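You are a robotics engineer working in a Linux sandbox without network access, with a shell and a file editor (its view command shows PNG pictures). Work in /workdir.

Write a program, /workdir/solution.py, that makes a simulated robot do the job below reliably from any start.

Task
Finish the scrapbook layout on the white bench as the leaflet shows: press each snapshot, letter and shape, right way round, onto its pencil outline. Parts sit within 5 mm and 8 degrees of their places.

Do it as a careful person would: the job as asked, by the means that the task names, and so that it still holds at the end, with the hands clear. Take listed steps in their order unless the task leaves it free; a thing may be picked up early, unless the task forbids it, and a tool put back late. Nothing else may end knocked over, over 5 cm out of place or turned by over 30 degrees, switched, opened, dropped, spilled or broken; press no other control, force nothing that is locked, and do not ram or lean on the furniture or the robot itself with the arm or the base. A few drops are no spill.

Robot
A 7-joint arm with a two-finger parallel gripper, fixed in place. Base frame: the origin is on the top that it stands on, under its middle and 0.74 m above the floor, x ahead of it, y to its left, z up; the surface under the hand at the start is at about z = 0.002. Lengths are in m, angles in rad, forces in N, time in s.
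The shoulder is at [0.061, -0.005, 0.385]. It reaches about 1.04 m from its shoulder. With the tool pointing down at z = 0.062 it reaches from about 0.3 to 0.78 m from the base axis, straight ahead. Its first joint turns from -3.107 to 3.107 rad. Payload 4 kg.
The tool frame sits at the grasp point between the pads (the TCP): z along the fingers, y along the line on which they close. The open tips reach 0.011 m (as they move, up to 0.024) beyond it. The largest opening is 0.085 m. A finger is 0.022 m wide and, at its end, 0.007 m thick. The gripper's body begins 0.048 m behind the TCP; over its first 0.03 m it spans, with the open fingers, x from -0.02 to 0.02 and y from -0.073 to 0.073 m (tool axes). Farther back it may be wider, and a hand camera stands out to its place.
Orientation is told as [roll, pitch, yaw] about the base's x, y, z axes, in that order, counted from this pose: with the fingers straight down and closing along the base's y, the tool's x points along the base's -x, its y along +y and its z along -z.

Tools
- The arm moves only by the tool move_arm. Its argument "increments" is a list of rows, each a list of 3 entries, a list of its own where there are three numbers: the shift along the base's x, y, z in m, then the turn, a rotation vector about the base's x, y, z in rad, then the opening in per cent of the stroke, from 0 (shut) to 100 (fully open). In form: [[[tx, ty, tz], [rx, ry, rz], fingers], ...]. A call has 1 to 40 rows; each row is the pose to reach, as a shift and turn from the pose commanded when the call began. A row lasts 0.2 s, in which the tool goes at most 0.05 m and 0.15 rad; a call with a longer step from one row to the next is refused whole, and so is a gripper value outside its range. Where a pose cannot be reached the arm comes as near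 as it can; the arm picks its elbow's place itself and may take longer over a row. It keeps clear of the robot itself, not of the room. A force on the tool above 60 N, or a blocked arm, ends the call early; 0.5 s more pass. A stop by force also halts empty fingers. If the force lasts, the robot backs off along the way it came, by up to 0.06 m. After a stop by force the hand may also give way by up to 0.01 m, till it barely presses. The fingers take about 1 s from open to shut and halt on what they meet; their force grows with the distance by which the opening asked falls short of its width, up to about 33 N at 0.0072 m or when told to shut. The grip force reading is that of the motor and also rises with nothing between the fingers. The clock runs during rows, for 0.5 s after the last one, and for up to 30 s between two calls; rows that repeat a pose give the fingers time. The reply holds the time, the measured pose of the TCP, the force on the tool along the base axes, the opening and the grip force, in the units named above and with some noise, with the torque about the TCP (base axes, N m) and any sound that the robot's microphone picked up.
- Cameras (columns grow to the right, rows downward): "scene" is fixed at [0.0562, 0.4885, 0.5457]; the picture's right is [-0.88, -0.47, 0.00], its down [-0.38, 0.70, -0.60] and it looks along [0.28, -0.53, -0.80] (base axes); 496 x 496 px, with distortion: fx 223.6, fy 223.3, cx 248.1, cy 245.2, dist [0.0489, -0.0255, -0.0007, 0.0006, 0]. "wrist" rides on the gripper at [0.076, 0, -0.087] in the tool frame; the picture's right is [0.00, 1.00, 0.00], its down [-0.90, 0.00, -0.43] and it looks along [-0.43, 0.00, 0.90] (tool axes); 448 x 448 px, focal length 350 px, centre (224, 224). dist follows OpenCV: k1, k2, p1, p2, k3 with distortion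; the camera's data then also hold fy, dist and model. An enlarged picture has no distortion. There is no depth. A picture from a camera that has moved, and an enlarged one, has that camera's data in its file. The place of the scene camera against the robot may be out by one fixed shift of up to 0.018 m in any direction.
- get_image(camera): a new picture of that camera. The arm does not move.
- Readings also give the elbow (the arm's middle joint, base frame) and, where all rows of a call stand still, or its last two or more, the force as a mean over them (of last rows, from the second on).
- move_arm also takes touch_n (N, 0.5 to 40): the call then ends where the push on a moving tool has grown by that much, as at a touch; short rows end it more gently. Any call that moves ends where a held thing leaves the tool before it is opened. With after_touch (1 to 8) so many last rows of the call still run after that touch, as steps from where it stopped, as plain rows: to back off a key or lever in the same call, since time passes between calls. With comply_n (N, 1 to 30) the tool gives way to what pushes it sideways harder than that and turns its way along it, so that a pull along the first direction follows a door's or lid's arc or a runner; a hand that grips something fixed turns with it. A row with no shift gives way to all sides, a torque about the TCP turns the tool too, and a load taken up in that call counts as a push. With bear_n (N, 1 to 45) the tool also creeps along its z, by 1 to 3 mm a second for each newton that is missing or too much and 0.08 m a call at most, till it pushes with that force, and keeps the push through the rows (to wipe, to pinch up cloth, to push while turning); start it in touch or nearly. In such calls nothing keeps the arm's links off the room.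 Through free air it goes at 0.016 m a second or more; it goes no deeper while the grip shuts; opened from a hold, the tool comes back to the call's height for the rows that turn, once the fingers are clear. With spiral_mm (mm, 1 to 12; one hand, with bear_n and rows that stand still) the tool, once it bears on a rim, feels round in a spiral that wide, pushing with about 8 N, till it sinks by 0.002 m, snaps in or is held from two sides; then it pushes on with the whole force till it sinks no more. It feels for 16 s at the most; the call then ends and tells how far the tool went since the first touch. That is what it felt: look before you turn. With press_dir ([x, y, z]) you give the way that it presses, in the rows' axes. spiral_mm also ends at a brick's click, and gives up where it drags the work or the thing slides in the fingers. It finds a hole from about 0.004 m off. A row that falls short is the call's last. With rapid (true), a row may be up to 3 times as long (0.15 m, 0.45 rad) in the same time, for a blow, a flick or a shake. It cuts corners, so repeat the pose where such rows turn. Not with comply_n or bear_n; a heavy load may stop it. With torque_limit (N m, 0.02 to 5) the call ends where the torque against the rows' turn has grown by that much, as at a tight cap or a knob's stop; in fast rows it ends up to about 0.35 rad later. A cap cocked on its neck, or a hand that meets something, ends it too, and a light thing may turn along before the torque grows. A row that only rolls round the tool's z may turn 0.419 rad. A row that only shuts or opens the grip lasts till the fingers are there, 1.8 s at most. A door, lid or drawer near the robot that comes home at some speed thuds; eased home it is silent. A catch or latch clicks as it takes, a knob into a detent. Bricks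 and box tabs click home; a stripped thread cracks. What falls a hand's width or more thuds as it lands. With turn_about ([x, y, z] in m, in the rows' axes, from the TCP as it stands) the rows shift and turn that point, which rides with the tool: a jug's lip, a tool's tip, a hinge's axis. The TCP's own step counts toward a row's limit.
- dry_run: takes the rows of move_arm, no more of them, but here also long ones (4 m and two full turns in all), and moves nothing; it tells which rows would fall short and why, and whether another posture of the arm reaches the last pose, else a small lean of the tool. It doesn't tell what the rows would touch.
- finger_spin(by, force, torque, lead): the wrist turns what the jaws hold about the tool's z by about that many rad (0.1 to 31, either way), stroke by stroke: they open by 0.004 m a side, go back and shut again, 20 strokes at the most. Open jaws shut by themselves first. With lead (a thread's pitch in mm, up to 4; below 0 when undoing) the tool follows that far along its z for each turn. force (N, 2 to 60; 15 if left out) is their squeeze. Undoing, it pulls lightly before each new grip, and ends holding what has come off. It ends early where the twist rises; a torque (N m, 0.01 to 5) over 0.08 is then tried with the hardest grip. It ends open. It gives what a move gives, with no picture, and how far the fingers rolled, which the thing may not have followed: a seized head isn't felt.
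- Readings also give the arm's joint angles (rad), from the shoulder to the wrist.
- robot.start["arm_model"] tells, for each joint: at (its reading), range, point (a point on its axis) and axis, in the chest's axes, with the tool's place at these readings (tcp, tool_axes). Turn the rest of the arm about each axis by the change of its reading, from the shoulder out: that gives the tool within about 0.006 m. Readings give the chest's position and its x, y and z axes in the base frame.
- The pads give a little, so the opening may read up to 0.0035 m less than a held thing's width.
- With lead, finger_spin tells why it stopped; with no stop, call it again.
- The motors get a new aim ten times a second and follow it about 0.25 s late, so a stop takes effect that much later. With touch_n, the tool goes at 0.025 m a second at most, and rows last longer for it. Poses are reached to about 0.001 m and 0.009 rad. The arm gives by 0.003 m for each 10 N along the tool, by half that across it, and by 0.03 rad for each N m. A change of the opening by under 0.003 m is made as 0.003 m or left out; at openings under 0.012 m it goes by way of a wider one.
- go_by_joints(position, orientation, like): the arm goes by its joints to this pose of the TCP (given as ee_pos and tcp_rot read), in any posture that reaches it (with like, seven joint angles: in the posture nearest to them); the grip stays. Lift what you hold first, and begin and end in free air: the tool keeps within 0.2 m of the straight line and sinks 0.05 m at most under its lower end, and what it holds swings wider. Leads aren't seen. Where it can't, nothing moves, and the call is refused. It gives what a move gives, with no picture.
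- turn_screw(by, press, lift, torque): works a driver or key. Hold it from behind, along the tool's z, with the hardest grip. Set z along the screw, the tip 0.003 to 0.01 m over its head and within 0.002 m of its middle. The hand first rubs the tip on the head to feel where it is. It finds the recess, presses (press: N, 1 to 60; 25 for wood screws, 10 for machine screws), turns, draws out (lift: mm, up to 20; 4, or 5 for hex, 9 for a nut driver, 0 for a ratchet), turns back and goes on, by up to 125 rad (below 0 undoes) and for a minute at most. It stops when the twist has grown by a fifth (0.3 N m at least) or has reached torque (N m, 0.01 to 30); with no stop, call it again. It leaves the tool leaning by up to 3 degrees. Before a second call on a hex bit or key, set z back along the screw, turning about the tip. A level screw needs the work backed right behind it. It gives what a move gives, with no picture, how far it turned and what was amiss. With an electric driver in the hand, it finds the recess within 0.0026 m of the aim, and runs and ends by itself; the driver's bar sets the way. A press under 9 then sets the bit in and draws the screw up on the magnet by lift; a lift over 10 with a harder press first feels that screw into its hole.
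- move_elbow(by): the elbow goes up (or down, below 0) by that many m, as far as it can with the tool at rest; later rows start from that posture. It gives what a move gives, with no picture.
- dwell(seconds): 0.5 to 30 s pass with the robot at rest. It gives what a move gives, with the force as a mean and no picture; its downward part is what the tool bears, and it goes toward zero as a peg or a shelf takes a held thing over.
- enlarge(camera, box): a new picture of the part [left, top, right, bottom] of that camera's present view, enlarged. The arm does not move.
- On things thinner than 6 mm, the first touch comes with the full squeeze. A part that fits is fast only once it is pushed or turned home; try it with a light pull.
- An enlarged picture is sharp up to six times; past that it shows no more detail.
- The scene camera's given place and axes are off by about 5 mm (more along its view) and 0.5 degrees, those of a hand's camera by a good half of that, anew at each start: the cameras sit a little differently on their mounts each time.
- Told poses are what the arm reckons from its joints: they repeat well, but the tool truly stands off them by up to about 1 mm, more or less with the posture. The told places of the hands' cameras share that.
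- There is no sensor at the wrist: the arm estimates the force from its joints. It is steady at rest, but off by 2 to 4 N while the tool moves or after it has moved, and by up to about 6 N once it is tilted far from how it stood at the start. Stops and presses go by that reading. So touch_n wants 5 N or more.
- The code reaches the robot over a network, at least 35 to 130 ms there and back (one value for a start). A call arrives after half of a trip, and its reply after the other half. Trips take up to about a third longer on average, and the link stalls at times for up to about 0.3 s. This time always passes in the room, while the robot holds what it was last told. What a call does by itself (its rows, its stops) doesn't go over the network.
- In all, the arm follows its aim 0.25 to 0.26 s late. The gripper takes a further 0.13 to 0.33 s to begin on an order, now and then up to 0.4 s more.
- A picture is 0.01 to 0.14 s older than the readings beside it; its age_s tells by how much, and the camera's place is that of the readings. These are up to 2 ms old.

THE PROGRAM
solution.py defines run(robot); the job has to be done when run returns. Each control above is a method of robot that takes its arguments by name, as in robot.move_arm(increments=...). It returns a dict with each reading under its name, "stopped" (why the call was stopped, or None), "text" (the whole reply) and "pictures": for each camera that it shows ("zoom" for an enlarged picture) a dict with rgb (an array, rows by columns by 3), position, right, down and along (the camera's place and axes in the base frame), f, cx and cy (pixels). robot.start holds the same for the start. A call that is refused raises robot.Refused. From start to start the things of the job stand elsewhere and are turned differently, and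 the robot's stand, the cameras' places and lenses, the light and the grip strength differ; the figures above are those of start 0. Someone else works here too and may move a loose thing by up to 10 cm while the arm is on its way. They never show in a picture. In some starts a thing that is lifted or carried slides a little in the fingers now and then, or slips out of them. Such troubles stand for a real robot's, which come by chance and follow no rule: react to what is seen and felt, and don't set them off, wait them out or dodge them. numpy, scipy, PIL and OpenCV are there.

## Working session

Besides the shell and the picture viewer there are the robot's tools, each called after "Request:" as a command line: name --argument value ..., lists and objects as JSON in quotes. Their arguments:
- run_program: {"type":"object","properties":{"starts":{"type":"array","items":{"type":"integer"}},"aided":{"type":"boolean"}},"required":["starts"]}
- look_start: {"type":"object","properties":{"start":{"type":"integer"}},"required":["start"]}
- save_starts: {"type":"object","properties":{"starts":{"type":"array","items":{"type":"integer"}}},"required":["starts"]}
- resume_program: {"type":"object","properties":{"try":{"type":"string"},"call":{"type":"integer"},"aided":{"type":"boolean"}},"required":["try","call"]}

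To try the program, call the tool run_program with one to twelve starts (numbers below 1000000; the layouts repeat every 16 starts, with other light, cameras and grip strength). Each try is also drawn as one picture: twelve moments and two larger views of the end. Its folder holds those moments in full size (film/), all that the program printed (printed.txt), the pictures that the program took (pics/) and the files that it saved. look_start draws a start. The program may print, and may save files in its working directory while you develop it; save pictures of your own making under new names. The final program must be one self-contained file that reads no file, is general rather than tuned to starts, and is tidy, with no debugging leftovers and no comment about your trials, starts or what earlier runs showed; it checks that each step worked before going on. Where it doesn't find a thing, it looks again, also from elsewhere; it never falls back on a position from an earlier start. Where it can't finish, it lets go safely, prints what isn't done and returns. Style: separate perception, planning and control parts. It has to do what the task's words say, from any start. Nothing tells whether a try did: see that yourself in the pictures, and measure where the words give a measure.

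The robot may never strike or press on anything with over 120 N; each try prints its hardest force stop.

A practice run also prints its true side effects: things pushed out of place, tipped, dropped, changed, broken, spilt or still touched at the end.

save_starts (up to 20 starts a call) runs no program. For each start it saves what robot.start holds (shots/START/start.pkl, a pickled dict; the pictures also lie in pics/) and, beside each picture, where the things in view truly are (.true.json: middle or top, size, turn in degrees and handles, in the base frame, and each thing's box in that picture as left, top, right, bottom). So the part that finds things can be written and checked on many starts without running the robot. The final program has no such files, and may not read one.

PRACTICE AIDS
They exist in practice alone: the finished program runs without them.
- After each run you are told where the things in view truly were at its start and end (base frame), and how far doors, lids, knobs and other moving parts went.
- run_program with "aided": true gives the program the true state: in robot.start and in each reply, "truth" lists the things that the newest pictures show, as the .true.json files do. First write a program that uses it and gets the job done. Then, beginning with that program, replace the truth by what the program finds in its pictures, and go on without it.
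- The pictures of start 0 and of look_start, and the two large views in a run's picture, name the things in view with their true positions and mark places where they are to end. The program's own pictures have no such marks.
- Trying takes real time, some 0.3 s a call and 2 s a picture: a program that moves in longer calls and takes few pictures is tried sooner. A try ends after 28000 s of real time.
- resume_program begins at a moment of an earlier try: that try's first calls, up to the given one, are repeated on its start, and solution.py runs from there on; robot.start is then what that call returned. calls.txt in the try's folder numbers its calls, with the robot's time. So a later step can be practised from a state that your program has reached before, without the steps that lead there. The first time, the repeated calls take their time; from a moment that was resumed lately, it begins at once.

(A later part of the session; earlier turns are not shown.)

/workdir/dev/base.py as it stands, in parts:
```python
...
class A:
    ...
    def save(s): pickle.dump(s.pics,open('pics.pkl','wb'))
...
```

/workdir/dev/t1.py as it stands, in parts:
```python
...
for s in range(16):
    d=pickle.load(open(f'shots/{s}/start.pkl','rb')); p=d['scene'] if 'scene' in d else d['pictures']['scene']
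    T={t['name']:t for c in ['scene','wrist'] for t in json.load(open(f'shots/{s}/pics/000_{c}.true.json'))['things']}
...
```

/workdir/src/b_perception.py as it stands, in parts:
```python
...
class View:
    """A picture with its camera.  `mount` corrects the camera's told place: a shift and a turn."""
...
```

View /workdir/start0/pics/000_scene.png

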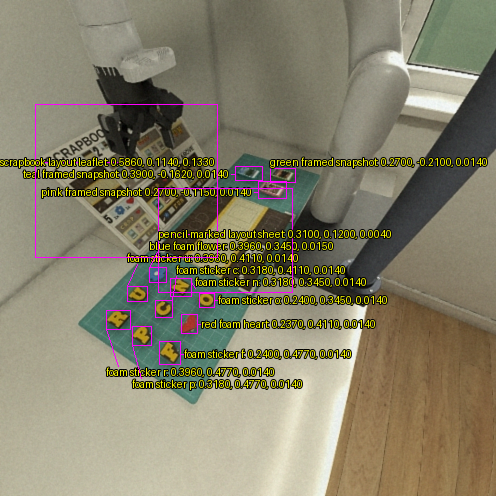

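```bash
cd /workdir && ls v pics runs/004_start0 runs/004_start0/pics | head -120; cat dev/t2.py; cat runs/005_start0/printed.txt | cut -c1-330 | head -80
```

```text
pics:

runs/004_start0:
calls.txt
film
film.png
pics
pics.pkl
printed.txt
solution.py

runs/004_start0/pics:
000_scene.json
000_scene.png
000_wrist.json
000_wrist.png
003_wrist.json
003_wrist.png
004_zoom.json
004_zoom.png
005_zoom.json
005_zoom.png
006_zoom.json
006_zoom.png
007_zoom.json
007_zoom.png
008_zoom.json
008_zoom.png
009_zoom.json
009_zoom.png
010_zoom.json
010_zoom.png
013_wrist.json
013_wrist.png
014_zoom.json
014_zoom.png
015_zoom.json
015_zoom.png
016_zoom.json
016_zoom.png
017_zoom.json
017_zoom.png
018_zoom.json
018_zoom.png
019_zoom.json
019_zoom.png
020_zoom.json
020_zoom.png
022_wrist.json
022_wrist.png
023_zoom.json
023_zoom.png
025_zoom.json
025_zoom.png
026_zoom.json
026_zoom.png
027_zoom.json
027_zoom.png
028_zoom.json
028_zoom.png
029_zoom.json
029_zoom.png
030_zoom.json
030_zoom.png
032_wrist.json
032_wrist.png
033_zoom.json
033_zoom.png
034_zoom.json
034_zoom.png
035_zoom.json
035_zoom.png
037_zoom.json
037_zoom.png
038_zoom.json
038_zoom.png
039_zoom.json
039_zoom.png
040_zoom.json
040_zoom.png
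042_wrist.json
042_wrist.png
043_zoom.json
043_zoom.png
044_zoom.json
044_zoom.png
045_zoom.json
045_zoom.png
046_zoom.json
046_zoom.png
047_zoom.json
047_zoom.png
048_zoom.json
048_zoom.png
049_zoom.json
049_zoom.png
050_zoom.json
050_zoom.png
051_zoom.json
051_zoom.png
055_wrist.json
055_wrist.png
056_zoom.json
056_zoom.png
057_zoom.json
057_zoom.png
058_zoom.json
058_zoom.png
059_zoom.json
059_zoom.png
060_zoom.json
060_zoom.png
061_zoom.json
061_zoom.png
062_zoom.json
062_zoom.png
064_zoom.json
064_zoom.png
065_zoom.json
065_zoom.png
import pickle,json,time,sys
exec(open('src/a_shapes.py').read()+open('src/b_perception.py').read())
np.set_printoptions(precision=1,suppress=True,linewidth=200)
P=pickle.load(open('runs/004_start0/pics.pkl','rb'))
P.update(pickle.load(open('runs/005_start0/pics.pkl','rb')))
S=np.array([0.31,0.12,0.004,-np.pi/2])
for n in ['S0','S1','S2','S3','T100','T50','T0','sticker n0','sticker o3','g5','o5','n5']:
    v=View(P[n]); m=np.zeros(6)
    for reach in (5*MM,2*MM,1*MM):
        tr=[trace(v,e,S,reach) for e in SHEET.edges]
        def f(m): v.set_mount(m); return misfit(tr,S)/(reach/5)
        s=least_squares(f,m,loss='cauchy',x_scale=MM); m=s.x; f(m)
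    print(n,len(s.fun),'cam frame',m*1e3,'base',v.told_axes@m[:3]*1e3,v.told_axes@m[3:]*1e3,'med',np.median(abs(s.fun))*0.2,P[n]['tcp_rot'])
to [0.4044 0.1547 0.2525] -1.57 0.0 -> [0.4047, 0.1546, 0.2526] rerr 0.006 F [1.8, -0.5, -0.4] w 0.0853 0.0 q [0.35, 0.36, -0.08, 1.96, 0.04, 0.81, 1.12] stop None t 3.4 []
to [0.4  0.1  0.22] -3.14 0 -> [0.4003, 0.1001, 0.2199] rerr 0.006 F [1.7, 1.1, 0.2] w 0.0853 0.1 q [0.54, 0.39, 0.34, 2.09, -0.2, 0.7, -0.08] stop None t 7.0 []
to [ 0.27   -0.21    0.0923] -3.14 0 -> [0.2689, -0.2109, 0.0921] rerr 0.004 F [1.7, 0.2, 0.8] w 0.0705 0.1 q [-0.78, 0.67, 0.02, 2.36, -0.15, 0.11, 0.95] stop None t 9.7 []
   TRUTH green0 [0.27, -0.21, 0.014] -90.0 0 [0.011, 0.017] {}
to [ 0.27   -0.21    0.0323] -3.14 0 -> [0.2707, -0.2095, 0.0324] rerr 0.006 F [2.8, 1.4, 0.2] w 0.0705 0.1 q [-0.8, 0.87, -0.02, 2.35, -0.15, -0.09, 0.94] stop None t 11.5 []
to [ 0.27   -0.21    0.0323] -3.14 0 -> [0.2703, -0.21, 0.0325] rerr 0.005 F [0.6, 0.6, -0.3] w 0.0559 18.0 q [-0.79, 0.87, -0.01, 2.35, -0.15, -0.07, 0.94] stop None t 13.2 ['mean force: [0.85, 0.52, -0.21]']
   TRUTH green1 [0.27, -0.21, 0.014] -90.0 0 [0.011, 0.017] {}
to [ 0.27   -0.21    0.0573] -3.14 0 -> [0.27, -0.2094, 0.0572] rerr 0.005 F [2.2, 0.1, 0.7] w 0.0559 17.8 q [-0.78, 0.79, 0.0, 2.35, -0.15, 0.0, 0.93] stop None t 14.7 []
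   TRUTH green2 [0.27, -0.209, 0.038] -90.0 0 [0.035, 0.041] {}
to [ 0.36   -0.1     0.0573] -3.14 0 -> [0.3601, -0.0999, 0.0575] rerr 0.008 F [1.6, -0.2, 1.1] w 0.0559 18.3 q [-0.31, 0.79, 0.02, 2.31, -0.36, 0.04, 0.69] stop None t 16.5 []
to [0.31   0.032  0.0503] -3.14 0 -> [0.3088, 0.031, 0.05] rerr 0.009 F [0.8, 0.8, 0.5] w 0.0559 18.6 q [-0.02, 0.85, -0.18, 2.5, -0.57, -0.24, 0.46] stop None t 18.4 []
   TRUTH green3 [0.308, 0.031, 0.031] -90.0 0 [0.028, 0.034] {}
to [0.31   0.032  0.0283] -3.14 0 -> [0.3103, 0.0329, 0.0284] rerr 0.007 F [0.8, 1.5, 1.3] w 0.0559 17.8 q [-0.01, 0.93, -0.19, 2.48, -0.56, -0.3, 0.44] stop None t 19.9 []
to [0.31   0.032  0.0223] -3.14 0 -> [0.3101, 0.0318, 0.0256] rerr 0.006 F [1.6, 0.3, 0.8] w 0.0559 18.2 q [-0.03, 0.94, -0.2, 2.48, -0.55, -0.31, 0.44] stop stopped in row 5: the force on the tool changed by as much as was asked; the commanded pose now lies on the row's line, as far along as the tool got t 21.5 ["stopped in row
   TRUTH green4 [0.31, 0.032, 0.007] -90.0 0 [0.004, 0.01] {}
to [0.3101 0.0318 0.0256] -3.14 0 -> [0.31, 0.0318, 0.0255] rerr 0.006 F [1.4, 0.3, 0.2] w 0.068 0.1 q [-0.03, 0.94, -0.2, 2.48, -0.55, -0.31, 0.44] stop None t 23.1 ['mean force: [1.45, 0.24, 0.27]']
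to [0.31   0.032  0.0553] -3.14 0 -> [0.3096, 0.0319, 0.0558] rerr 0.009 F [0.7, 1.8, 1.0] w 0.0683 0.1 q [0.01, 0.82, -0.16, 2.5, -0.57, -0.22, 0.45] stop None t 24.1 []
   TRUTH g5 [0.31, 0.032, 0.007] -90.0 0 [0.004, 0.01] {}
to [0.31   0.032  0.0556] -3.14 0 -> [0.3105, 0.0321, 0.0555] rerr 0.003 F [2.7, 0.9, 0.4] w 0.0683 0.0 q [0.01, 0.82, -0.15, 2.49, -0.58, -0.2, 0.46] stop None t 25.7 ['mean force: [1.98, 0.54, 0.3]']
to [0.31   0.032  0.0256] -3.14 0 -> [0.3101, 0.0321, 0.0247] rerr 0.003 F [0.8, 1.3, 0.8] w 0.068 0.1 q [-0.03, 0.95, -0.2, 2.48, -0.54, -0.32, 0.43] stop None t 27.0 []
to [0.31   0.032  0.0256] -3.14 0 -> [0.31, 0.0321, 0.026] rerr 0.007 F [1.3, 0.0, 0.7] w 0.0559 17.7 q [-0.02, 0.94, -0.2, 2.48, -0.55, -0.32, 0.42] stop None t 28.6 ['mean force: [1.43, 0.09, 0.64]']
to [0.31   0.032  0.0316] -3.14 0 -> [0.3097, 0.0323, 0.0319] rerr 0.007 F [2.6, 0.9, 0.2] w 0.0559 18.0 q [-0.02, 0.92, -0.19, 2.48, -0.54, -0.29, 0.44] stop None t 30.7 []
   TRUTH g6 [0.31, 0.032, 0.013] -90.0 1 [0.01, 0.016] {}
to [0.31   0.032  0.0256] -3.14 0 -> [0.3098, 0.0314, 0.0261] rerr 0.002 F [2.2, 1.0, 1.4] w 0.0559 17.9 q [-0.03, 0.94, -0.2, 2.48, -0.54, -0.31, 0.43] stop None t 32.5 []
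to [0.31   0.032  0.0256] -3.14 0 -> [0.3106, 0.0317, 0.0249] rerr 0.003 F [1.3, 0.9, -0.6] w 0.068 0.0 q [-0.03, 0.94, -0.2, 2.48, -0.54, -0.31, 0.43] stop None t 33.9 ['mean force: [1.45, 0.84, -0.45]']
to [0.31   0.032  0.0556] -3.14 0 -> [0.3099, 0.0329, 0.0556] rerr 0.009 F [1.8, 0.8, -1.0] w 0.068 0.1 q [-0.0, 0.82, -0.16, 2.5, -0.56, -0.22, 0.44] stop None t 34.9 []
to [0.31  0.032 0.05 ] -3.14 0 -> [0.3097, 0.0319, 0.0494] rerr 0.007 F [1.8, -0.1, 0.4] w 0.0 22.4 q [0.01, 0.84, -0.15, 2.49, -0.56, -0.21, 0.44] stop None t 36.8 ['mean force: [1.67, 0.17, 0.5]']
to [0.31  0.032 0.038] -3.14 0 -> [0.31, 0.0319, 0.0388] rerr 0.007 F [1.5, -0.1, 0.6] w 0.0 21.9 q [-0.01, 0.89, -0.18, 2.49, -0.55, -0.28, 0.42] stop None t 38.1 []
to [0.31  0.032 0.025] -3.14 0 -> [0.3101, 0.0317, 0.0342] rerr 0.009 F [0.8, 0.0, 2.1] w 0.0 22.5 q [-0.02, 0.91, -0.19, 2.49, -0.53, -0.29, 0.43] stop stopped in row 4: the force on the tool changed by as much as was asked; the commanded pose now lies on the row's line, as far along as the tool got t 39.6 ["stopped in row 4: t
to [0.31  0.032 0.038] -3.14 0 -> [0.3102, 0.0318, 0.0376] rerr 0.007 F [0.4, 0.2, -0.1] w 0.0 21.9 q [-0.01, 0.89, -0.17, 2.48, -0.55, -0.26, 0.43] stop None t 40.6 []
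to [0.31  0.032 0.025] -3.14 0 -> [0.3096, 0.0318, 0.0341] rerr 0.006 F [2.0, 1.4, 1.7] w 0.0 21.7 q [-0.01, 0.91, -0.18, 2.49, -0.54, -0.3, 0.42] stop stopped in row 6: the force on the tool changed by as much as was asked; the commanded pose now lies on the row's line, as far along as the tool got t 42.5 ["stopped in row 6: th
to [0.31  0.032 0.038] -3.14 0 -> [0.3102, 0.0318, 0.0383] rerr 0.004 F [1.4, 1.4, 1.3] w 0.0 21.9 q [-0.02, 0.89, -0.18, 2.49, -0.54, -0.27, 0.42] stop None t 43.5 []
to [0.31  0.032 0.025] -3.14 0 -> [0.3099, 0.0317, 0.034] rerr 0.003 F [0.6, 0.5, 1.1] w 0.0 23.0 q [-0.01, 0.91, -0.18, 2.48, -0.53, -0.28, 0.42] stop stopped in row 8: the force on the tool changed by as much as was asked; the commanded pose now lies on the row's line, as far along as the tool got t 45.7 ["stopped in row 8: th
to [0.31  0.032 0.038] -3.14 0 -> [0.3098, 0.0318, 0.0377] rerr 0.003 F [1.3, 1.6, 0.3] w 0.0 21.8 q [-0.01, 0.89, -0.17, 2.49, -0.54, -0.27, 0.42] stop None t 46.8 []
   TRUTH g7 [0.31, 0.032, 0.007] -90.0 0 [0.004, 0.01] {}
to [0.31   0.032  0.0556] -3.14 0 -> [0.31, 0.0325, 0.0559] rerr 0.003 F [0.1, 1.0, 1.6] w 0.0675 0.1 q [0.01, 0.82, -0.14, 2.5, -0.55, -0.2, 0.43] stop None t 48.4 ['mean force: [0.98, 0.89, 0.89]']
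to [0.31   0.032  0.0256] -3.14 0 -> [0.3098, 0.0318, 0.0255] rerr 0.003 F [0.3, 1.9, 1.2] w 0.0675 0.1 q [-0.02, 0.94, -0.19, 2.48, -0.51, -0.32, 0.4] stop None t 49.8 []
to [0.31   0.032  0.0256] -3.14 0 -> [0.311, 0.0322, 0.0257] rerr 0.009 F [1.5, 1.4, 1.7] w 0.0559 18.6 q [-0.01, 0.94, -0.18, 2.48, -0.52, -0.29, 0.41] stop None t 52.0 ['mean force: [0.88, 1.43, 1.51]']
to [0.31   0.032  0.0316] -3.14 0 -> [0.3096, 0.0314, 0.0315] rerr 0.003 F [3.1, 1.1, -0.7] w 0.0559 18.8 q [-0.02, 0.92, -0.19, 2.49, -0.52, -0.3, 0.4] stop None t 54.0 []
   TRUTH g8 [0.31, 0.031, 0.013] -91.0 0 [0.01, 0.016] {}
to [0.31   0.032  0.0256] -3.14 0 -> [0.3102, 0.032, 0.0257] rerr 0.003 F [3.3, 0.8, 2.8] w 0.0559 18.8 q [-0.02, 0.94, -0.19, 2.48, -0.51, -0.32, 0.4] stop None t 55.6 []
to [0.31   0.032  0.0256] -3.14 0 -> [0.3097, 0.0319, 0.0255] rerr 0.003 F [2.3, 0.1, 1.9] w 0.068 0.0 q [-0.02, 0.94, -0.19, 2.48, -0.51, -0.32, 0.4] stop None t 57.1 ['mean force: [2.31, 0.13, 1.85]']
to [0.31   0.032  0.0556] -3.14 0 -> [0.31, 0.0329, 0.0557] rerr 0.007 F [2.8, 0.9, 1.2] w 0.068 0.0 q [0.03, 0.82, -0.13, 2.49, -0.55, -0.18, 0.42] stop None t 58.1 []
to [0.36 0.25 0.12] -4.71 0.3 -> [0.3598, 0.2493, 0.1197] rerr 0.01 F [1.9, 1.0, 1.3] w 0.068 0.2 q [1.54, 1.15, 1.22, 1.86, -0.89, 1.11, -1.56] stop None t 62.2 []
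to [0.318  0.35   0.0972] -4.71 0.6 -> [0.3181, 0.3504, 0.0971] rerr 0.004 F [0.3, 0.1, 0.0] w 0.054 0.1 q [1.64, 1.39, 1.2, 1.34, -0.75, 1.51, -2.04] stop None t 63.8 []
   TRUTH sticker n0 [0.318, 0.345, 0.014] -90.0 0 [0.011, 0.018] {}
to [0.318  0.35   0.0372] -4.71 0.6 -> [0.3181, 0.3497, 0.0372] rerr 0.007 F [1.9, -0.2, 0.0] w 0.054 0.0 q [1.62, 1.48, 1.14, 1.32, -0.8, 1.44, -2.08] stop None t 65.6 []
to [0.318  0.35   0.0372] -4.71 0.6 -> [0.3182, 0.3497, 0.0375] rerr 0.002 F [1.1, -0.2, -0.3] w 0.0373 2.5 q [1.62, 1.48, 1.14, 1.31, -0.8, 1.45, -2.09] stop None t 67.3 ['mean force: [1.17, -0.33, -0.26]']
   TRUTH sticker n1 [0.318, 0.345, 0.014] -90.0 0 [0.011, 0.018] {}
to [0.318  0.35   0.0622] -4.71 0.6 -> [0.3174, 0.3502, 0.062] rerr 0.002 F [3.6, 0.4, -1.7] w 0.0373 2.6 q [1.62, 1.44, 1.15, 1.33, -0.77, 1.47, -2.08] stop None t 68.8 []
   TRUTH sticker n2 [0.318, 0.346, 0.039] -90.0 0 [0.036, 0.042] {}
to [0.2033 0.0167 0.0552] -4.71 0.6 -> [0.2035, 0.0171, 0.0556] rerr 0.005 F [3.1, 0.4, -0.8] w 0.0373 2.5 q [1.54, 1.25, 0.83, 2.53, -1.33, 0.46, -1.11] stop None t 72.1 []
   TRUTH sticker n3 [0.204, 0.013, 0.032] -90.0 0 [0.029, 0.036] {}
to [0.2033 0.0167 0.0332] -4.71 0.6 -> [0.203, 0.0165, 0.033] rerr 0.005 F [2.3, -0.1, -0.1] w 0.0373 2.4 q [1.51, 1.31, 0.76, 2.5, -1.44, 0.44, -1.05] stop None t 73.5 []
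to [0.2033 0.0167 0.0272] -4.71 0.6 -> [0.2039, 0.0162, 0.0293] rerr 0.006 F [2.3, 1.2, 0.0] w 0.0373 2.6 q [1.51, 1.32, 0.75, 2.5, -1.48, 0.44, -1.02] stop stopped in row 4: the force on the tool changed by as much as was asked; the commanded pose now lies on the row's line, as far along as the tool got t 75.0 ["stopped in row 
   TRUTH sticker n4 [0.204, 0.012, 0.008] -90.0 0 [0.004, 0.011] {}
to [0.2039 0.0162 0.0293] -4.71 0.6 -> [0.2039, 0.0162, 0.0293] rerr 0.005 F [2.1, 0.9, -0.4] w 0.0521 0.2 q [1.51, 1.32, 0.75, 2.5, -1.48, 0.44, -1.02] stop None t 76.7 ['mean force: [2.1, 0.88, -0.42]']
to [0.2033 0.0167 0.0702] -4.71 0.6 -> [0.2036, 0.0179, 0.0703] rerr 0.01 F [1.9, 1.5, -1.1] w 0.0521 0.0 q [1.37, 1.07, 0.59, 2.52, -0.82, 0.22, -1.64] stop None t 78.9 []
   TRUTH n5 [0.204, 0.012, 0.008] -90.0 0 [0.004, 0.011] {}
to [0.36 0.25 0.12] -4.71 0.0 -> [0.3597, 0.2489, 0.1202] rerr 0.003 F [0.7, -0.4, 0.6] w 0.0521 0.0 q [1.12, 0.74, 0.62, 2.07, -0.79, 0.59, -1.51] stop None t 81.7 []
to [0.24   0.345  0.0949] -4.71 0.0 -> [0.2394, 0.3454, 0.0947] rerr 0.009 F [0.4, 1.3, 1.5] w 0.0551 0.0 q [1.5, 0.79, 0.58, 2.08, -0.88, 0.52, -1.83] stop None t 83.3 []
   TRUTH sticker o0 [0.24, 0.345, 0.014] -90.0 0 [0.011, 0.018] {}
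to [0.24   0.345  0.0349] -4.71 0.0 -> [0.2406, 0.3448, 0.0349] rerr 0.006 F [1.1, -0.2, 0.7] w 0.0551 0.1 q [1.37, 0.92, 0.41, 2.06, -1.03, 0.38, -1.69] stop None t 85.1 []
to [0.24   0.345  0.0349] -4.71 0.0 -> [0.2403, 0.3448, 0.0351] rerr 0.006 F [0.8, -0.1, 1.8] w 0.0373 2.7 q [1.37, 0.92, 0.41, 2.06, -1.03, 0.38, -1.69] stop None t 86.8 ['mean force: [0.65, -0.13, 1.54]']
   TRUTH sticker o1 [0.24, 0.345, 0.014] -90.0 0 [0.011, 0.018] {}
to [0.24   0.345  0.0599] -4.71 0.0 -> [0.2392, 0.3451, 0.0599] rerr 0.007 F [0.2, 0.7, -0.5] w 0.0373 2.1 q [1.44, 0.86, 0.48, 2.08, -0.97, 0.44, -1.76] stop None t 88.2 []
   TRUTH sticker o2 [0.239, 0.345, 0.039] -90.0 1 [0.035, 0.043] {}
to [0.4167 0.1483 0.0529] -4.71 0.0 -> [0.4173, 0.148, 0.0527] rerr 0.006 F [2.3, 0.5, 1.0] w 0.0373 2.2 q [0.66, 0.86, 0.38, 2.08, -0.9, 0.37, -1.11] stop None t 90.6 []
   TRUTH sticker o3 [0.417, 0.149, 0.032] -90.0 0 [0.029, 0.036] {}
to [0.4167 0.1483 0.0309] -4.71 0.0 -> [0.4163, 0.1484, 0.0307] rerr 0.004 F [2.5, -1.0, 0.6] w 0.0373 2.8 q [0.62, 0.91, 0.32, 2.07, -0.94, 0.31, -1.07] stop None t 92.0 []
to [0.4167 0.1483 0.0249] -4.71 0.0 -> [0.4169, 0.1485, 0.0272] rerr 0.006 F [2.7, -0.8, 0.7] w 0.0373 2.3 q [0.61, 0.92, 0.31, 2.07, -0.95, 0.3, -1.06] stop stopped in row 4: the force on the tool changed by as much as was asked; the commanded pose now lies on the row's line, as far along as the tool got t 93.6 ["stopped in row
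   TRUTH sticker o4 [0.417, 0.149, 0.008] -90.0 0 [0.004, 0.011] {}
to [0.4169 0.1485 0.0272] -4.71 0.0 -> [0.4169, 0.1485, 0.0271] rerr 0.006 F [2.7, -0.6, 0.2] w 0.0521 0.1 q [0.61, 0.92, 0.31, 2.07, -0.95, 0.3, -1.06] stop None t 95.2 ['mean force: [2.65, -0.59, 0.2]']
to [0.4167 0.1483 0.0679] -4.71 0.0 -> [0.4166, 0.1487, 0.0685] rerr 0.005 F [1.4, 1.5, -0.8] w 0.0521 0.0 q [0.69, 0.83, 0.43, 2.08, -0.87, 0.41, -1.14] stop None t 96.4 []
   TRUTH o5 [0.417, 0.149, 0.008] -90.0 0 [0.004, 0.011] {}
```

```bash
cd /workdir && ls -la v; python3 -c "
import pickle
P=pickle.load(open('runs/004_start0/pics.pkl','rb')); print(list(P))
P=pickle.load(open('runs/005_start0/pics.pkl','rb')); print(list(P))
d=pickle.load(open('shots/0/start.pkl','rb')); print(d.keys()); print(d['arm_model']); print(d['text'])
"; ls runs/003_start0 runs/003_start0/pics | head -50
```

```text
total 17660
drwxr-xr-x 2 agent agent    4096 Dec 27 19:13 .
drwxr-xr-x 9 agent agent    4096 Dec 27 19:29 ..
-rw-r--r-- 1 agent agent 1810095 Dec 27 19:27 a.png
-rw-r--r-- 1 agent agent 2882913 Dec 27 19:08 leaf.png
-rw-r--r-- 1 agent agent 3090594 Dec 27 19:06 m0.png
-rw-r--r-- 1 agent agent 2775862 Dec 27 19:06 m1.png
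-rw-r--r-- 1 agent agent 2953837 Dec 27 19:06 m2.png
-rw-r--r-- 1 agent agent 2944812 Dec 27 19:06 m3.png
-rw-r--r-- 1 agent agent 1606968 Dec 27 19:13 sheet.png
['S0', 'scene0', 'S0_0', 'S0_1', 'S0_2', 'S0_3', 'S0_4', 'S0_5', 'S1', 'scene1', 'S1_0', 'S1_1', 'S1_2', 'S1_3', 'S1_4', 'S1_5', 'S2', 'scene2', 'S2_0', 'S2_1', 'S2_2', 'S2_3', 'S2_4', 'S2_5', 'S3', 'scene3', 'S3_0', 'S3_1', 'S3_2', 'S3_3', 'S3_4', 'S3_5', 'L0', 'L0_c', 'L0_r', 'L0_o', 'L0_p', 'L0_f', 'L0_u', 'L0_n', 'L0_heart', 'L0_flower', 'L1', 'L1_c', 'L1_r', 'L1_o', 'L1_p', 'L1_f', 'L1_u', 'L1_n', 'L1_heart', 'L1_flower', 'P0', 'P0_teal', 'P0_pink', 'P0_green', 'P1', 'P1_teal', 'P1_pink', 'P1_green', 'T100', 'T70', 'T50', 'T0', 'sceneT']
['green0', 'green1', 'green2', 'green3', 'green4', 'g5', 'g6', 'g7', 'g8', 'sticker n0', 'sticker n1', 'sticker n2', 'sticker n3', 'sticker n4', 'n5', 'sc', 'sticker o0', 'sticker o1', 'sticker o2', 'sticker o3', 'sticker o4', 'o5']
dict_keys(['stopped', 'text', 't', 'ee_pos', 'tcp_rot', 'ft_force', 'torque', 'gripper_width', 'grasp_force', 'joint angles', 'elbow', 'chest position', 'chest axes', 'pictures', 'arm_model'])
{'at': [0.20787, 0.40963, -0.44995, 1.81287, 0.21328, 0.96621, 2.39616], 'range': [[-3.05433, 3.05433], [-2.19911, 2.19911], [-3.05433, 3.05433], [0.03491, 2.53073], [-3.05433, 3.05433], [-2.04204, 2.04204], [-3.05433, 3.05433]], 'point': [[0.06, 0.0, -0.1283], [0.0611, -0.0053, 0.0], [0.1444, 0.0058, 0.193], [0.2227, 0.0282, 0.3871], [0.3449, 0.1498, 0.2698], [0.4088, 0.2091, 0.2096], [0.4088, 0.2092, 0.0422]], 'axis': [[0.0, 0.0, 1.0], [-0.2064, 0.9785, 0.0], [-0.3896, -0.0822, -0.9173], [-0.5762, 0.7987, 0.1732], [-0.6041, -0.559, 0.568], [-0.6797, 0.7335, -0.001], [-0.001, 0.0004, 1.0]], 'slides': [False, False, False, False, False, False, False], 'tcp':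 [0.409, 0.2091, -0.0999], 'tool_axes': [[-1.0, -0.002, -0.001], [-0.002, 1.0, -0.0004], [0.001, -0.0004, -1.0]]}
t: 0.0
ee_pos: [0.4087, 0.2094, 0.285]
tcp_rot: [0.0, -0.002, 0.002]
ft_force: [0.0, 0.0, 0.0]
torque: [0.0, 0.0, 0.0]
gripper_width: 0.0853
grasp_force: 0.0
joint angles: [0.208, 0.41, -0.45, 1.813, 0.213, 0.967, 2.396]
elbow: [0.2229, 0.028, 0.7721]
chest position: [0.0, -0.0, 0.3847]
chest axes: [[1.0, 0.0004, 0.0], [-0.0004, 1.0, 0.0], [0.0, 0.0, 1.0]]
runs/003_start0:
calls.txt
film
film.png
pics
pics.pkl
printed.txt
solution.py

runs/003_start0/pics:
000_scene.json
000_scene.png
000_wrist.json
000_wrist.png
002_wrist.json
002_wrist.png
003_zoom.json
003_zoom.png
004_zoom.json
004_zoom.png
005_zoom.json
005_zoom.png
006_zoom.json
006_zoom.png
007_zoom.json
007_zoom.png
008_zoom.json
008_zoom.png
009_zoom.json
009_zoom.png
010_zoom.json
010_zoom.png
011_zoom.json
011_zoom.png
014_wrist.json
014_wrist.png
015_zoom.json
015_zoom.png
017_wrist.json
017_wrist.png
018_zoom.json
018_zoom.png
021_wrist.json
021_wrist.png
022_zoom.json
022_zoom.png
026_wrist.json
026_wrist.png
027_zoom.json
027_zoom.png
```

View /workdir/v/leaf.png

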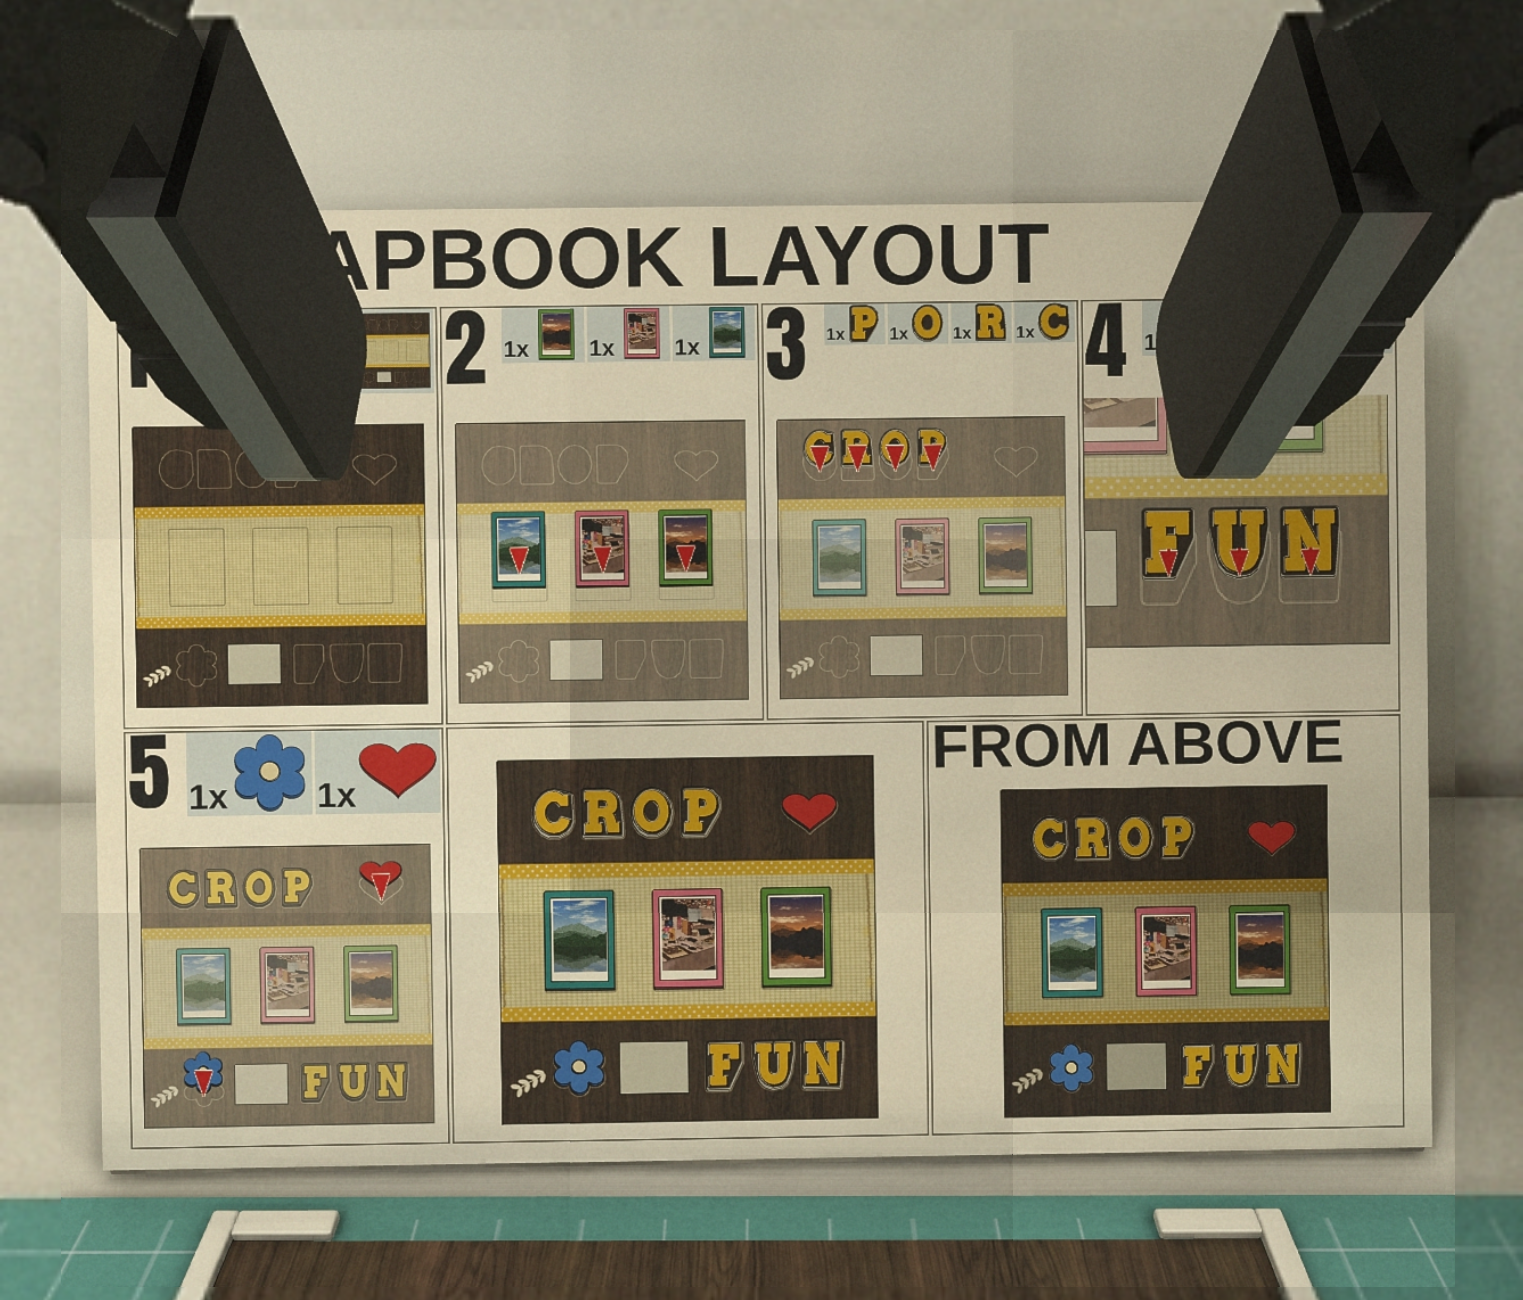

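```bash
cd /workdir && python3 -c "
import pickle,numpy as np
from PIL import Image
P=pickle.load(open('runs/005_start0/pics.pkl','rb'))
n=['green0','green2','green3','g5','sticker n0','sticker n3','sticker o0','sticker o3','o5']
im=np.vstack([np.hstack([P[k]['rgb'] for k in n[i:i+3]]) for i in (0,3,6)])
Image.fromarray(im).save('v/inhand.png')
"
```

```text
(no output)
```

View /workdir/v/inhand.png

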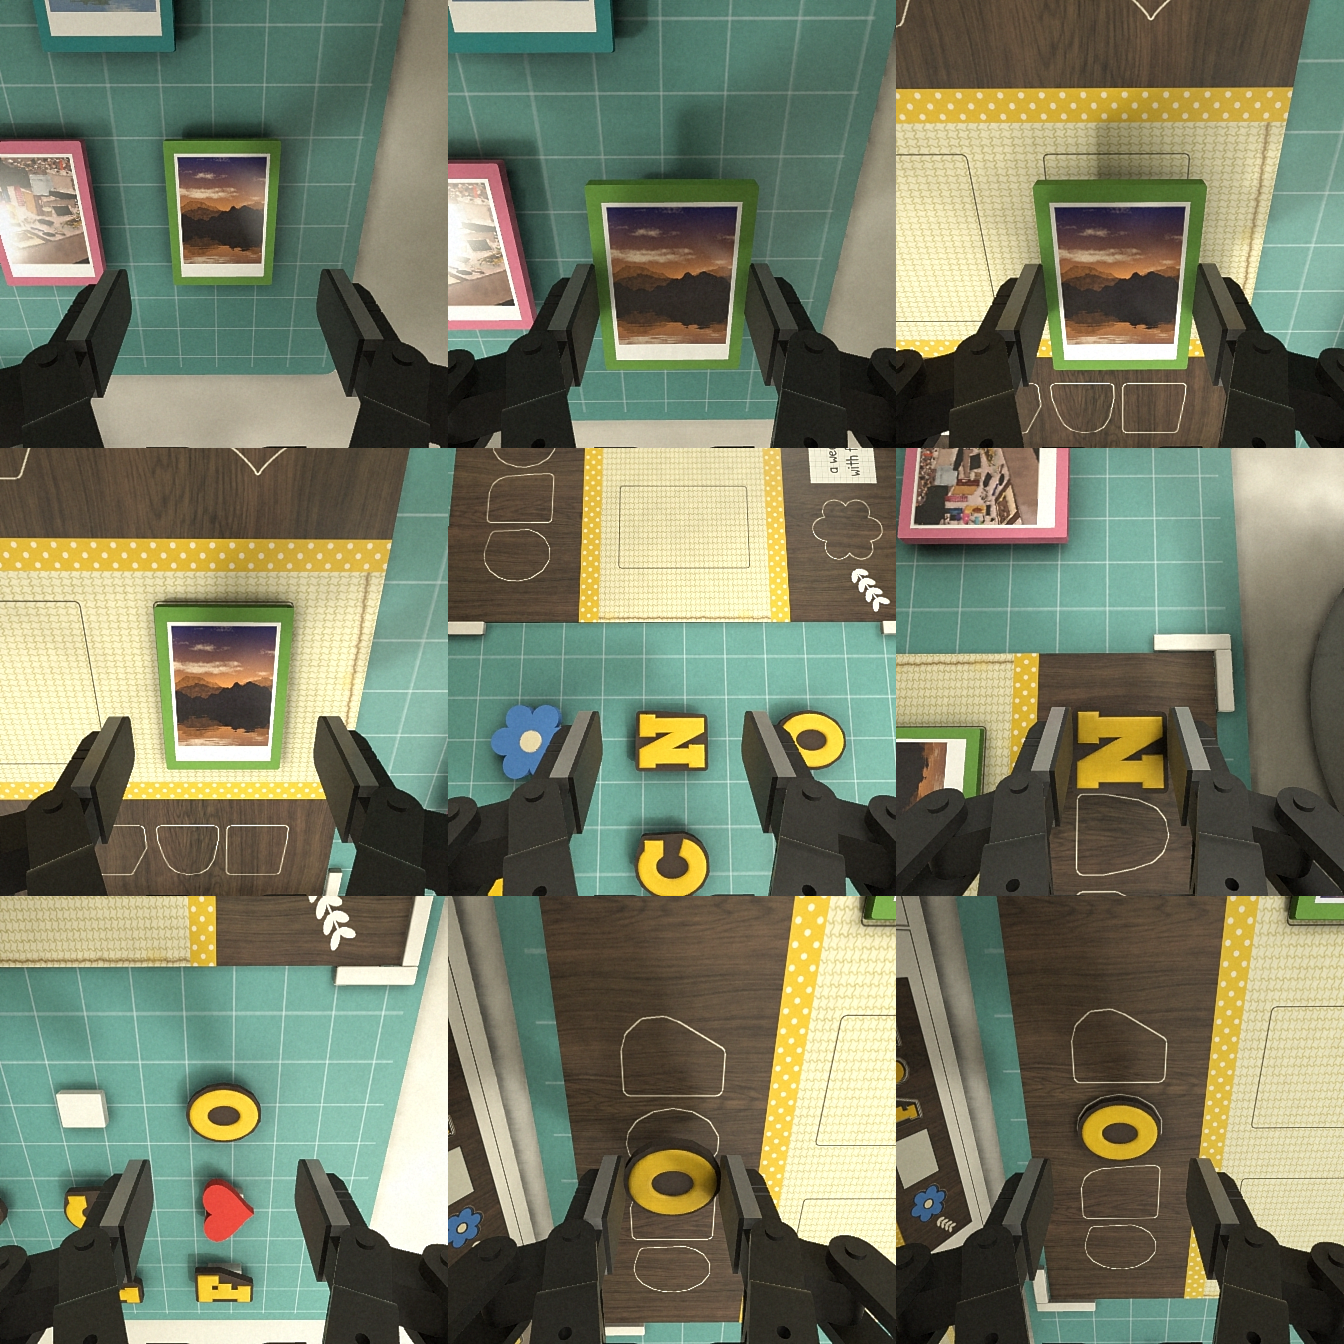

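```bash
cd /workdir && cat > dev/t3.py <<'EOF'
import pickle,json,time,sys
exec(open('src/a_shapes.py').read()+open('src/b_perception.py').read())
np.set_printoptions(precision=2,suppress=True,linewidth=200)
P=pickle.load(open('runs/004_start0/pics.pkl','rb'))
P.update(pickle.load(open('runs/005_start0/pics.pkl','rb')))
R0=np.diag([-1.,1.,-1.])
N=np.column_stack([[0,1,0],[-0.901,0,-0.433],[-0.433,0,0.901]])
def rep(n,p,ee,rot):
    R=Rotation.from_euler('xyz',rot).as_matrix()@R0
    v=View(p); d=v.told_position-ee-R@[0.076,0,-0.087]
    A=R@Rotation.from_matrix(N).as_matrix()
    w=Rotation.from_matrix(v.told_axes@A.T).as_rotvec()
    print(n,'base',d*1e3,'tool',R.T@d*1e3,'rot base',w*1e3,'tool',R.T@w*1e3,np.round(rot,2))
for n in ['S0','S1','S2','S3','L0','L1','P0','P1','T100','green0','green1','sticker n0','sticker n1','sticker o3','g5','o5','n5']:
    rep(n,P[n],np.array(P[n]['ee_pos']),P[n]['tcp_rot'])
for s in range(16):
    d=pickle.load(open(f'shots/{s}/start.pkl','rb')); rep(s,d['pictures']['wrist'],np.array(d['ee_pos']),d['tcp_rot'])
print({k:v for k,v in P['S0'].items() if k!='rgb'})
print({k:v for k,v in P['S0_0'].items() if k!='rgb'})
EOF
python3 dev/t3.py; head -12 runs/004_start0/calls.txt | cut -c1-300; cat runs/004_start0/pics/003_wrist.json
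```

```text
S0 base [-0.67 -1.27 -0.47] tool [ 0.12 -1.41  0.53] rot base [-0.39  3.52 -0.01] tool [1.34 3.25 0.43] [ 0.   0.3 -0.3]
S1 base [-0.47 -0.94 -0.62] tool [-1.   -0.47  0.52] rot base [ 2.   -0.86  0.14] tool [-0.83  2.   -0.21] [ 0.    0.1  -1.57]
S2 base [-0.08 -0.99 -0.69] tool [-0.01  0.99  0.7 ] rot base [-1.9  -2.82  1.5 ] tool [-2.04  2.82 -1.31] [-0.   -0.1  -3.14]
S3 base [-0.33 -1.94 -0.71] tool [1.45 0.34 1.47] rot base [-3.39  0.84  0.53] tool [-0.54  3.39 -0.85] [-0.    0.44  1.57]
L0 base [-0.29 -1.9  -0.38] tool [1.55 0.28 1.16] rot base [-3.89 -0.69  0.76] tool [ 0.96  3.89 -0.38] [0.   0.44 1.57]
L1 base [-0.54 -0.68 -0.35] tool [-0.77 -0.54  0.02] rot base [ 0.89 -0.91  0.74] tool [-0.5   0.89 -1.06] [-0.    0.44 -1.57]
P0 base [-0.03 -0.67 -0.65] tool [-0.03  0.68  0.65] rot base [-3.29 -2.81  0.6 ] tool [-3.29  2.8  -0.61] [-0.    0.   -3.14]
P1 base [-0.56 -1.33 -0.65] tool [1.33 0.56 0.65] rot base [-6.29 -1.28  1.03] tool [ 1.29  6.29 -1.03] [ 0.   -0.    1.57]
T100 base [-0.17 -1.58 -0.45] tool [-0.17  1.58  0.44] rot base [-2.28 -3.69  0.07] tool [-2.28  3.7  -0.08] [-0.   -0.    3.14]
green0 base [-0.23 -0.88 -0.75] tool [-0.23  0.89  0.75] rot base [-2.53 -3.5  -0.86] tool [-2.53  3.5   0.84] [-0.    0.    3.14]
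green1 base [-0.13 -1.28 -0.62] tool [-0.13  1.28  0.62] rot base [-1.6  -2.71  0.33] tool [-1.6   2.72 -0.32] [ 0.   -0.    3.14]
sticker n0 base [-0.38 -2.05 -0.48] tool [1.43 0.38 1.55] rot base [-3.06  0.52  0.16] tool [-0.35  3.06 -0.42] [0.   0.6  1.57]
sticker n1 base [-0.5  -1.63 -0.44] tool [1.09 0.5  1.29] rot base [-4.66 -0.34 -0.07] tool [0.24 4.66 0.25] [0.   0.6  1.57]
sticker o3 base [-0.77 -1.13 -0.45] tool [1.12 0.78 0.45] rot base [-6.72 -1.84  0.2 ] tool [ 1.8   6.73 -0.19] [ 0.   -0.    1.58]
g5 base [-0.09 -0.92 -0.73] tool [-0.1   0.92  0.73] rot base [-1.3  -3.64  1.31] tool [-1.3   3.64 -1.31] [ 0.    0.01 -3.14]
o5 base [-0.54 -1.43 -0.65] tool [1.43 0.53 0.64] rot base [-4.9   0.12  0.15] tool [-0.1   4.9  -0.16] [-0.   -0.    1.57]
n5 base [-0.68 -1.81 -0.51] tool [1.19 0.68 1.45] rot base [-5.2  -0.21 -0.86] tool [-0.35  5.2   0.85] [0.01 0.61 1.58]
0 base [-0.33 -1.45 -0.65] tool [ 0.33 -1.45  0.65] rot base [-2.15  3.92  0.76] tool [ 2.14  3.92 -0.76] [ 0. -0.  0.]
1 base [ 0.2  -1.05 -0.7 ] tool [-0.2  -1.05  0.7 ] rot base [-0.45  3.3   0.57] tool [ 0.46  3.3  -0.57] [ 0.  0. -0.]
2 base [-0.47 -0.92 -0.85] tool [ 0.47 -0.92  0.85] rot base [1.12 1.17 0.27] tool [-1.12  1.17 -0.28] [-0.  0.  0.]
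3 base [-0.4 -0.9 -0.8] tool [ 0.4 -0.9  0.8] rot base [0.1  0.53 0.07] tool [-0.1   0.53 -0.07] [0. 0. 0.]
4 base [-1.3 -1.4 -0.7] tool [ 1.3 -1.4  0.7] rot base [-1.35  4.6   0.39] tool [ 1.35  4.6  -0.39] [0. 0. 0.]
5 base [ 1.2  0.3 -0.9] tool [-1.2  0.3  0.9] rot base [ 1.6   1.02 -0.53] tool [-1.6   1.02  0.53] [0. 0. 0.]
6 base [-1.43  0.6  -0.55] tool [1.43 0.6  0.54] rot base [ 0.49  3.29 -0.78] tool [-0.49  3.29  0.78] [ 0. -0.  0.]
7 base [-1.83 -0.25 -0.65] tool [ 1.83 -0.26  0.64] rot base [0.09 4.37 0.54] tool [-0.08  4.37 -0.54] [ 0. -0. -0.]
8 base [-1.5 -0.8 -0.7] tool [ 1.5 -0.8  0.7] rot base [-0.33  2.63  0.55] tool [ 0.33  2.63 -0.55] [0. 0. 0.]
9 base [ 0.7  -1.42 -0.9 ] tool [-0.7  -1.42  0.9 ] rot base [-1.36  2.81  0.12] tool [ 1.36  2.81 -0.12] [0. 0. 0.]
10 base [-2.   0.4 -0.8] tool [2.  0.4 0.8] rot base [0.92 3.17 0.58] tool [-0.92  3.17 -0.58] [0. 0. 0.]
11 base [ 1.3  0.6 -0.8] tool [-1.3  0.6  0.8] rot base [-0.57  3.26 -0.49] tool [0.57 3.26 0.49] [0. 0. 0.]
12 base [ 0.5  -0.73 -1.  ] tool [-0.5  -0.73  1.  ] rot base [-1.12  3.84  0.94] tool [ 1.12  3.84 -0.93] [0. 0. 0.]
13 base [-1.4 -0.1 -0.7] tool [ 1.4 -0.1  0.7] rot base [-0.68  1.74  0.22] tool [ 0.68  1.74 -0.22] [0. 0. 0.]
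14 base [-1.1 -1.  -0.6] tool [ 1.1 -1.   0.6] rot base [ 0.11  4.29 -1.13] tool [-0.11  4.29  1.13] [0. 0. 0.]
15 base [-1.25 -0.2  -0.8 ] tool [ 1.26 -0.2   0.79] rot base [0.43 4.62 0.68] tool [-0.43  4.62 -0.68] [ 0. -0.  0.]
{'position': array([0.26, 0.13, 0.38]), 'right': array([ 0.29,  0.96, -0.  ]), 'down': array([ 0.95, -0.29,  0.14]), 'along': array([ 0.14, -0.04, -0.99]), 'f': 350.1, 'cx': 224.0, 'cy': 224.0, 'age_s': 0.04, 'ee_pos': [0.3016, 0.1224, 0.2747], 'tcp_rot': [0.0, 0.3, -0.298]}
{'position': array([0.26, 0.14, 0.38]), 'right': array([ 0.29,  0.96, -0.  ]), 'down': array([ 0.95, -0.29,  0.14]), 'along': array([ 0.14, -0.04, -0.99]), 'f': 1031.8, 'cx': -58.9, 'cy': 23.6, 'age_s': 0.04, 'ee_pos': [0.3016, 0.1224, 0.2747], 'tcp_rot': [0.0, 0.3, -0.298]}
1 1.2 s move_arm
2 2.8 s move_arm
3 3.0 s get_image
4 3.1 s enlarge
5 3.3 s enlarge
6 3.4 s enlarge
7 3.6 s enlarge
8 3.7 s enlarge
9 3.9 s enlarge
10 4.0 s enlarge
11 7.1 s move_arm
12 7.3 s get_image
{"position": [0.2561, 0.1349, 0.3798], "right": [0.2936, 0.956, -0.0014], "down": [0.946, -0.2904, 0.1442], "along": [0.1375, -0.0437, -0.9896], "f": 350.1, "cx": 224.0, "cy": 224.0, "age_s": 0.04}
```

```bash
cd /workdir && ls runs/005_start0/film; python3 -c "
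import pickle,numpy as np
for s in range(16):
    d=pickle.load(open(f'shots/{s}/start.pkl','rb')); print(s,d['pictures']['scene']['position'],d['ee_pos'],d['joint angles'],d['chest position'],d['elbow'])
"
```

```text
00_0s.png
01_13s.png
02_18s.png
03_31s.png
04_37s.png
05_48s.png
06_54s.png
07_67s.png
08_73s.png
09_85s.png
10_91s.png
11_97s.png
0 [0.0562 0.4885 0.5457] [0.4087, 0.2094, 0.285] [0.208, 0.41, -0.45, 1.813, 0.213, 0.967, 2.396] [0.0, -0.0, 0.3847] [0.2229, 0.028, 0.7721]
1 [0.3915 0.6423 0.7046] [0.0511, 0.4652, 0.2769] [1.482, 0.504, -0.157, 1.637, 0.091, 1.009, 1.473] [-0.0001, -0.0, 0.3846] [0.0829, 0.2011, 0.7541]
2 [0.2239 0.6386 0.545 ] [0.4312, 0.278, 0.2502] [0.426, 0.559, -0.323, 1.674, 0.208, 0.946, 2.318] [0.0, -0.0002, 0.3848] [0.2641, 0.0858, 0.7429]
3 [ 0.2287 -0.4917  0.705 ] [0.4945, 0.0277, 0.3352] [-0.648, 0.648, -1.187, 1.616, 0.62, 1.304, 2.503] [0.0001, 0.0001, 0.3848] [0.253, -0.1581, 0.724]
4 [0.3955 0.6364 0.5468] [0.1991, 0.385, 0.3288] [1.161, 0.319, -0.079, 1.735, 0.028, 1.087, 1.894] [-0.0001, -0.0001, 0.3849] [0.117, 0.1189, 0.784]
5 [0.4007 0.4881 0.5449] [0.543, 0.0195, 0.2707] [-0.532, 0.771, -1.012, 1.562, 0.688, 1.199, 2.529] [-0.0001, -0.0002, 0.3847] [0.305, -0.1539, 0.6899]
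6 [0.0608 0.4906 0.5468] [0.404, 0.1196, 0.2573] [-0.236, 0.44, -0.761, 1.981, 0.394, 0.871, 2.403] [-0.0001, -0.0002, 0.3848] [0.2288, -0.0479, 0.7671]
7 [0.2231 0.4839 0.7088] [0.4969, 0.2203, 0.3385] [0.089, 0.56, -0.625, 1.431, 0.335, 1.257, 2.396] [-0.0002, -0.0, 0.3848] [0.2799, 0.0127, 0.7429]
8 [0.2276 0.4935 0.7037] [0.4087, 0.2804, 0.2556] [0.557, 0.499, -0.169, 1.73, 0.101, 0.922, 2.375] [0.0001, 0.0001, 0.3849] [0.2331, 0.101, 0.755]
9 [0.3928 0.489  0.5458] [0.2328, 0.3565, 0.278] [0.997, 0.365, -0.157, 1.866, 0.07, 0.916, 1.957] [0.0002, -0.0, 0.3849] [0.145, 0.122, 0.7783]
10 [0.0615 0.4915 0.5467] [0.4736, 0.2663, 0.3186] [0.33, 0.539, -0.384, 1.464, 0.209, 1.178, 2.396] [0.0001, -0.0001, 0.3847] [0.2642, 0.0641, 0.747]
11 [0.2273 0.6365 0.5478] [0.3807, 0.186, 0.3306] [0.079, 0.283, -0.559, 1.836, 0.169, 1.072, 2.44] [-0.0001, -0.0, 0.3846] [0.1741, 0.0031, 0.7901]
12 [0.0601 0.4909 0.5462] [0.318, 0.2949, 0.3141] [0.77, 0.302, -0.101, 1.819, 0.035, 1.023, 2.257] [-0.0, -0.0, 0.3849] [0.1531, 0.0831, 0.7869]
13 [0.3939 0.4917 0.5439] [0.2348, 0.3574, 0.3148] [1.035, 0.314, -0.101, 1.798, 0.037, 1.031, 1.991] [0.0002, 0.0, 0.3847] [0.131, 0.108, 0.7851]
14 [0.0559 0.4902 0.7046] [0.5416, 0.0418, 0.2399] [-0.471, 0.806, -0.976, 1.604, 0.721, 1.129, 2.456] [0.0001, -0.0001, 0.3847] [0.3241, -0.1429, 0.6801]
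15 [0.2279 0.6398 0.7056] [0.5393, 0.071, 0.3256] [-0.415, 0.684, -0.998, 1.47, 0.585, 1.302, 2.51] [0.0, 0.0, 0.3846] [0.2959, -0.1128, 0.714]
```

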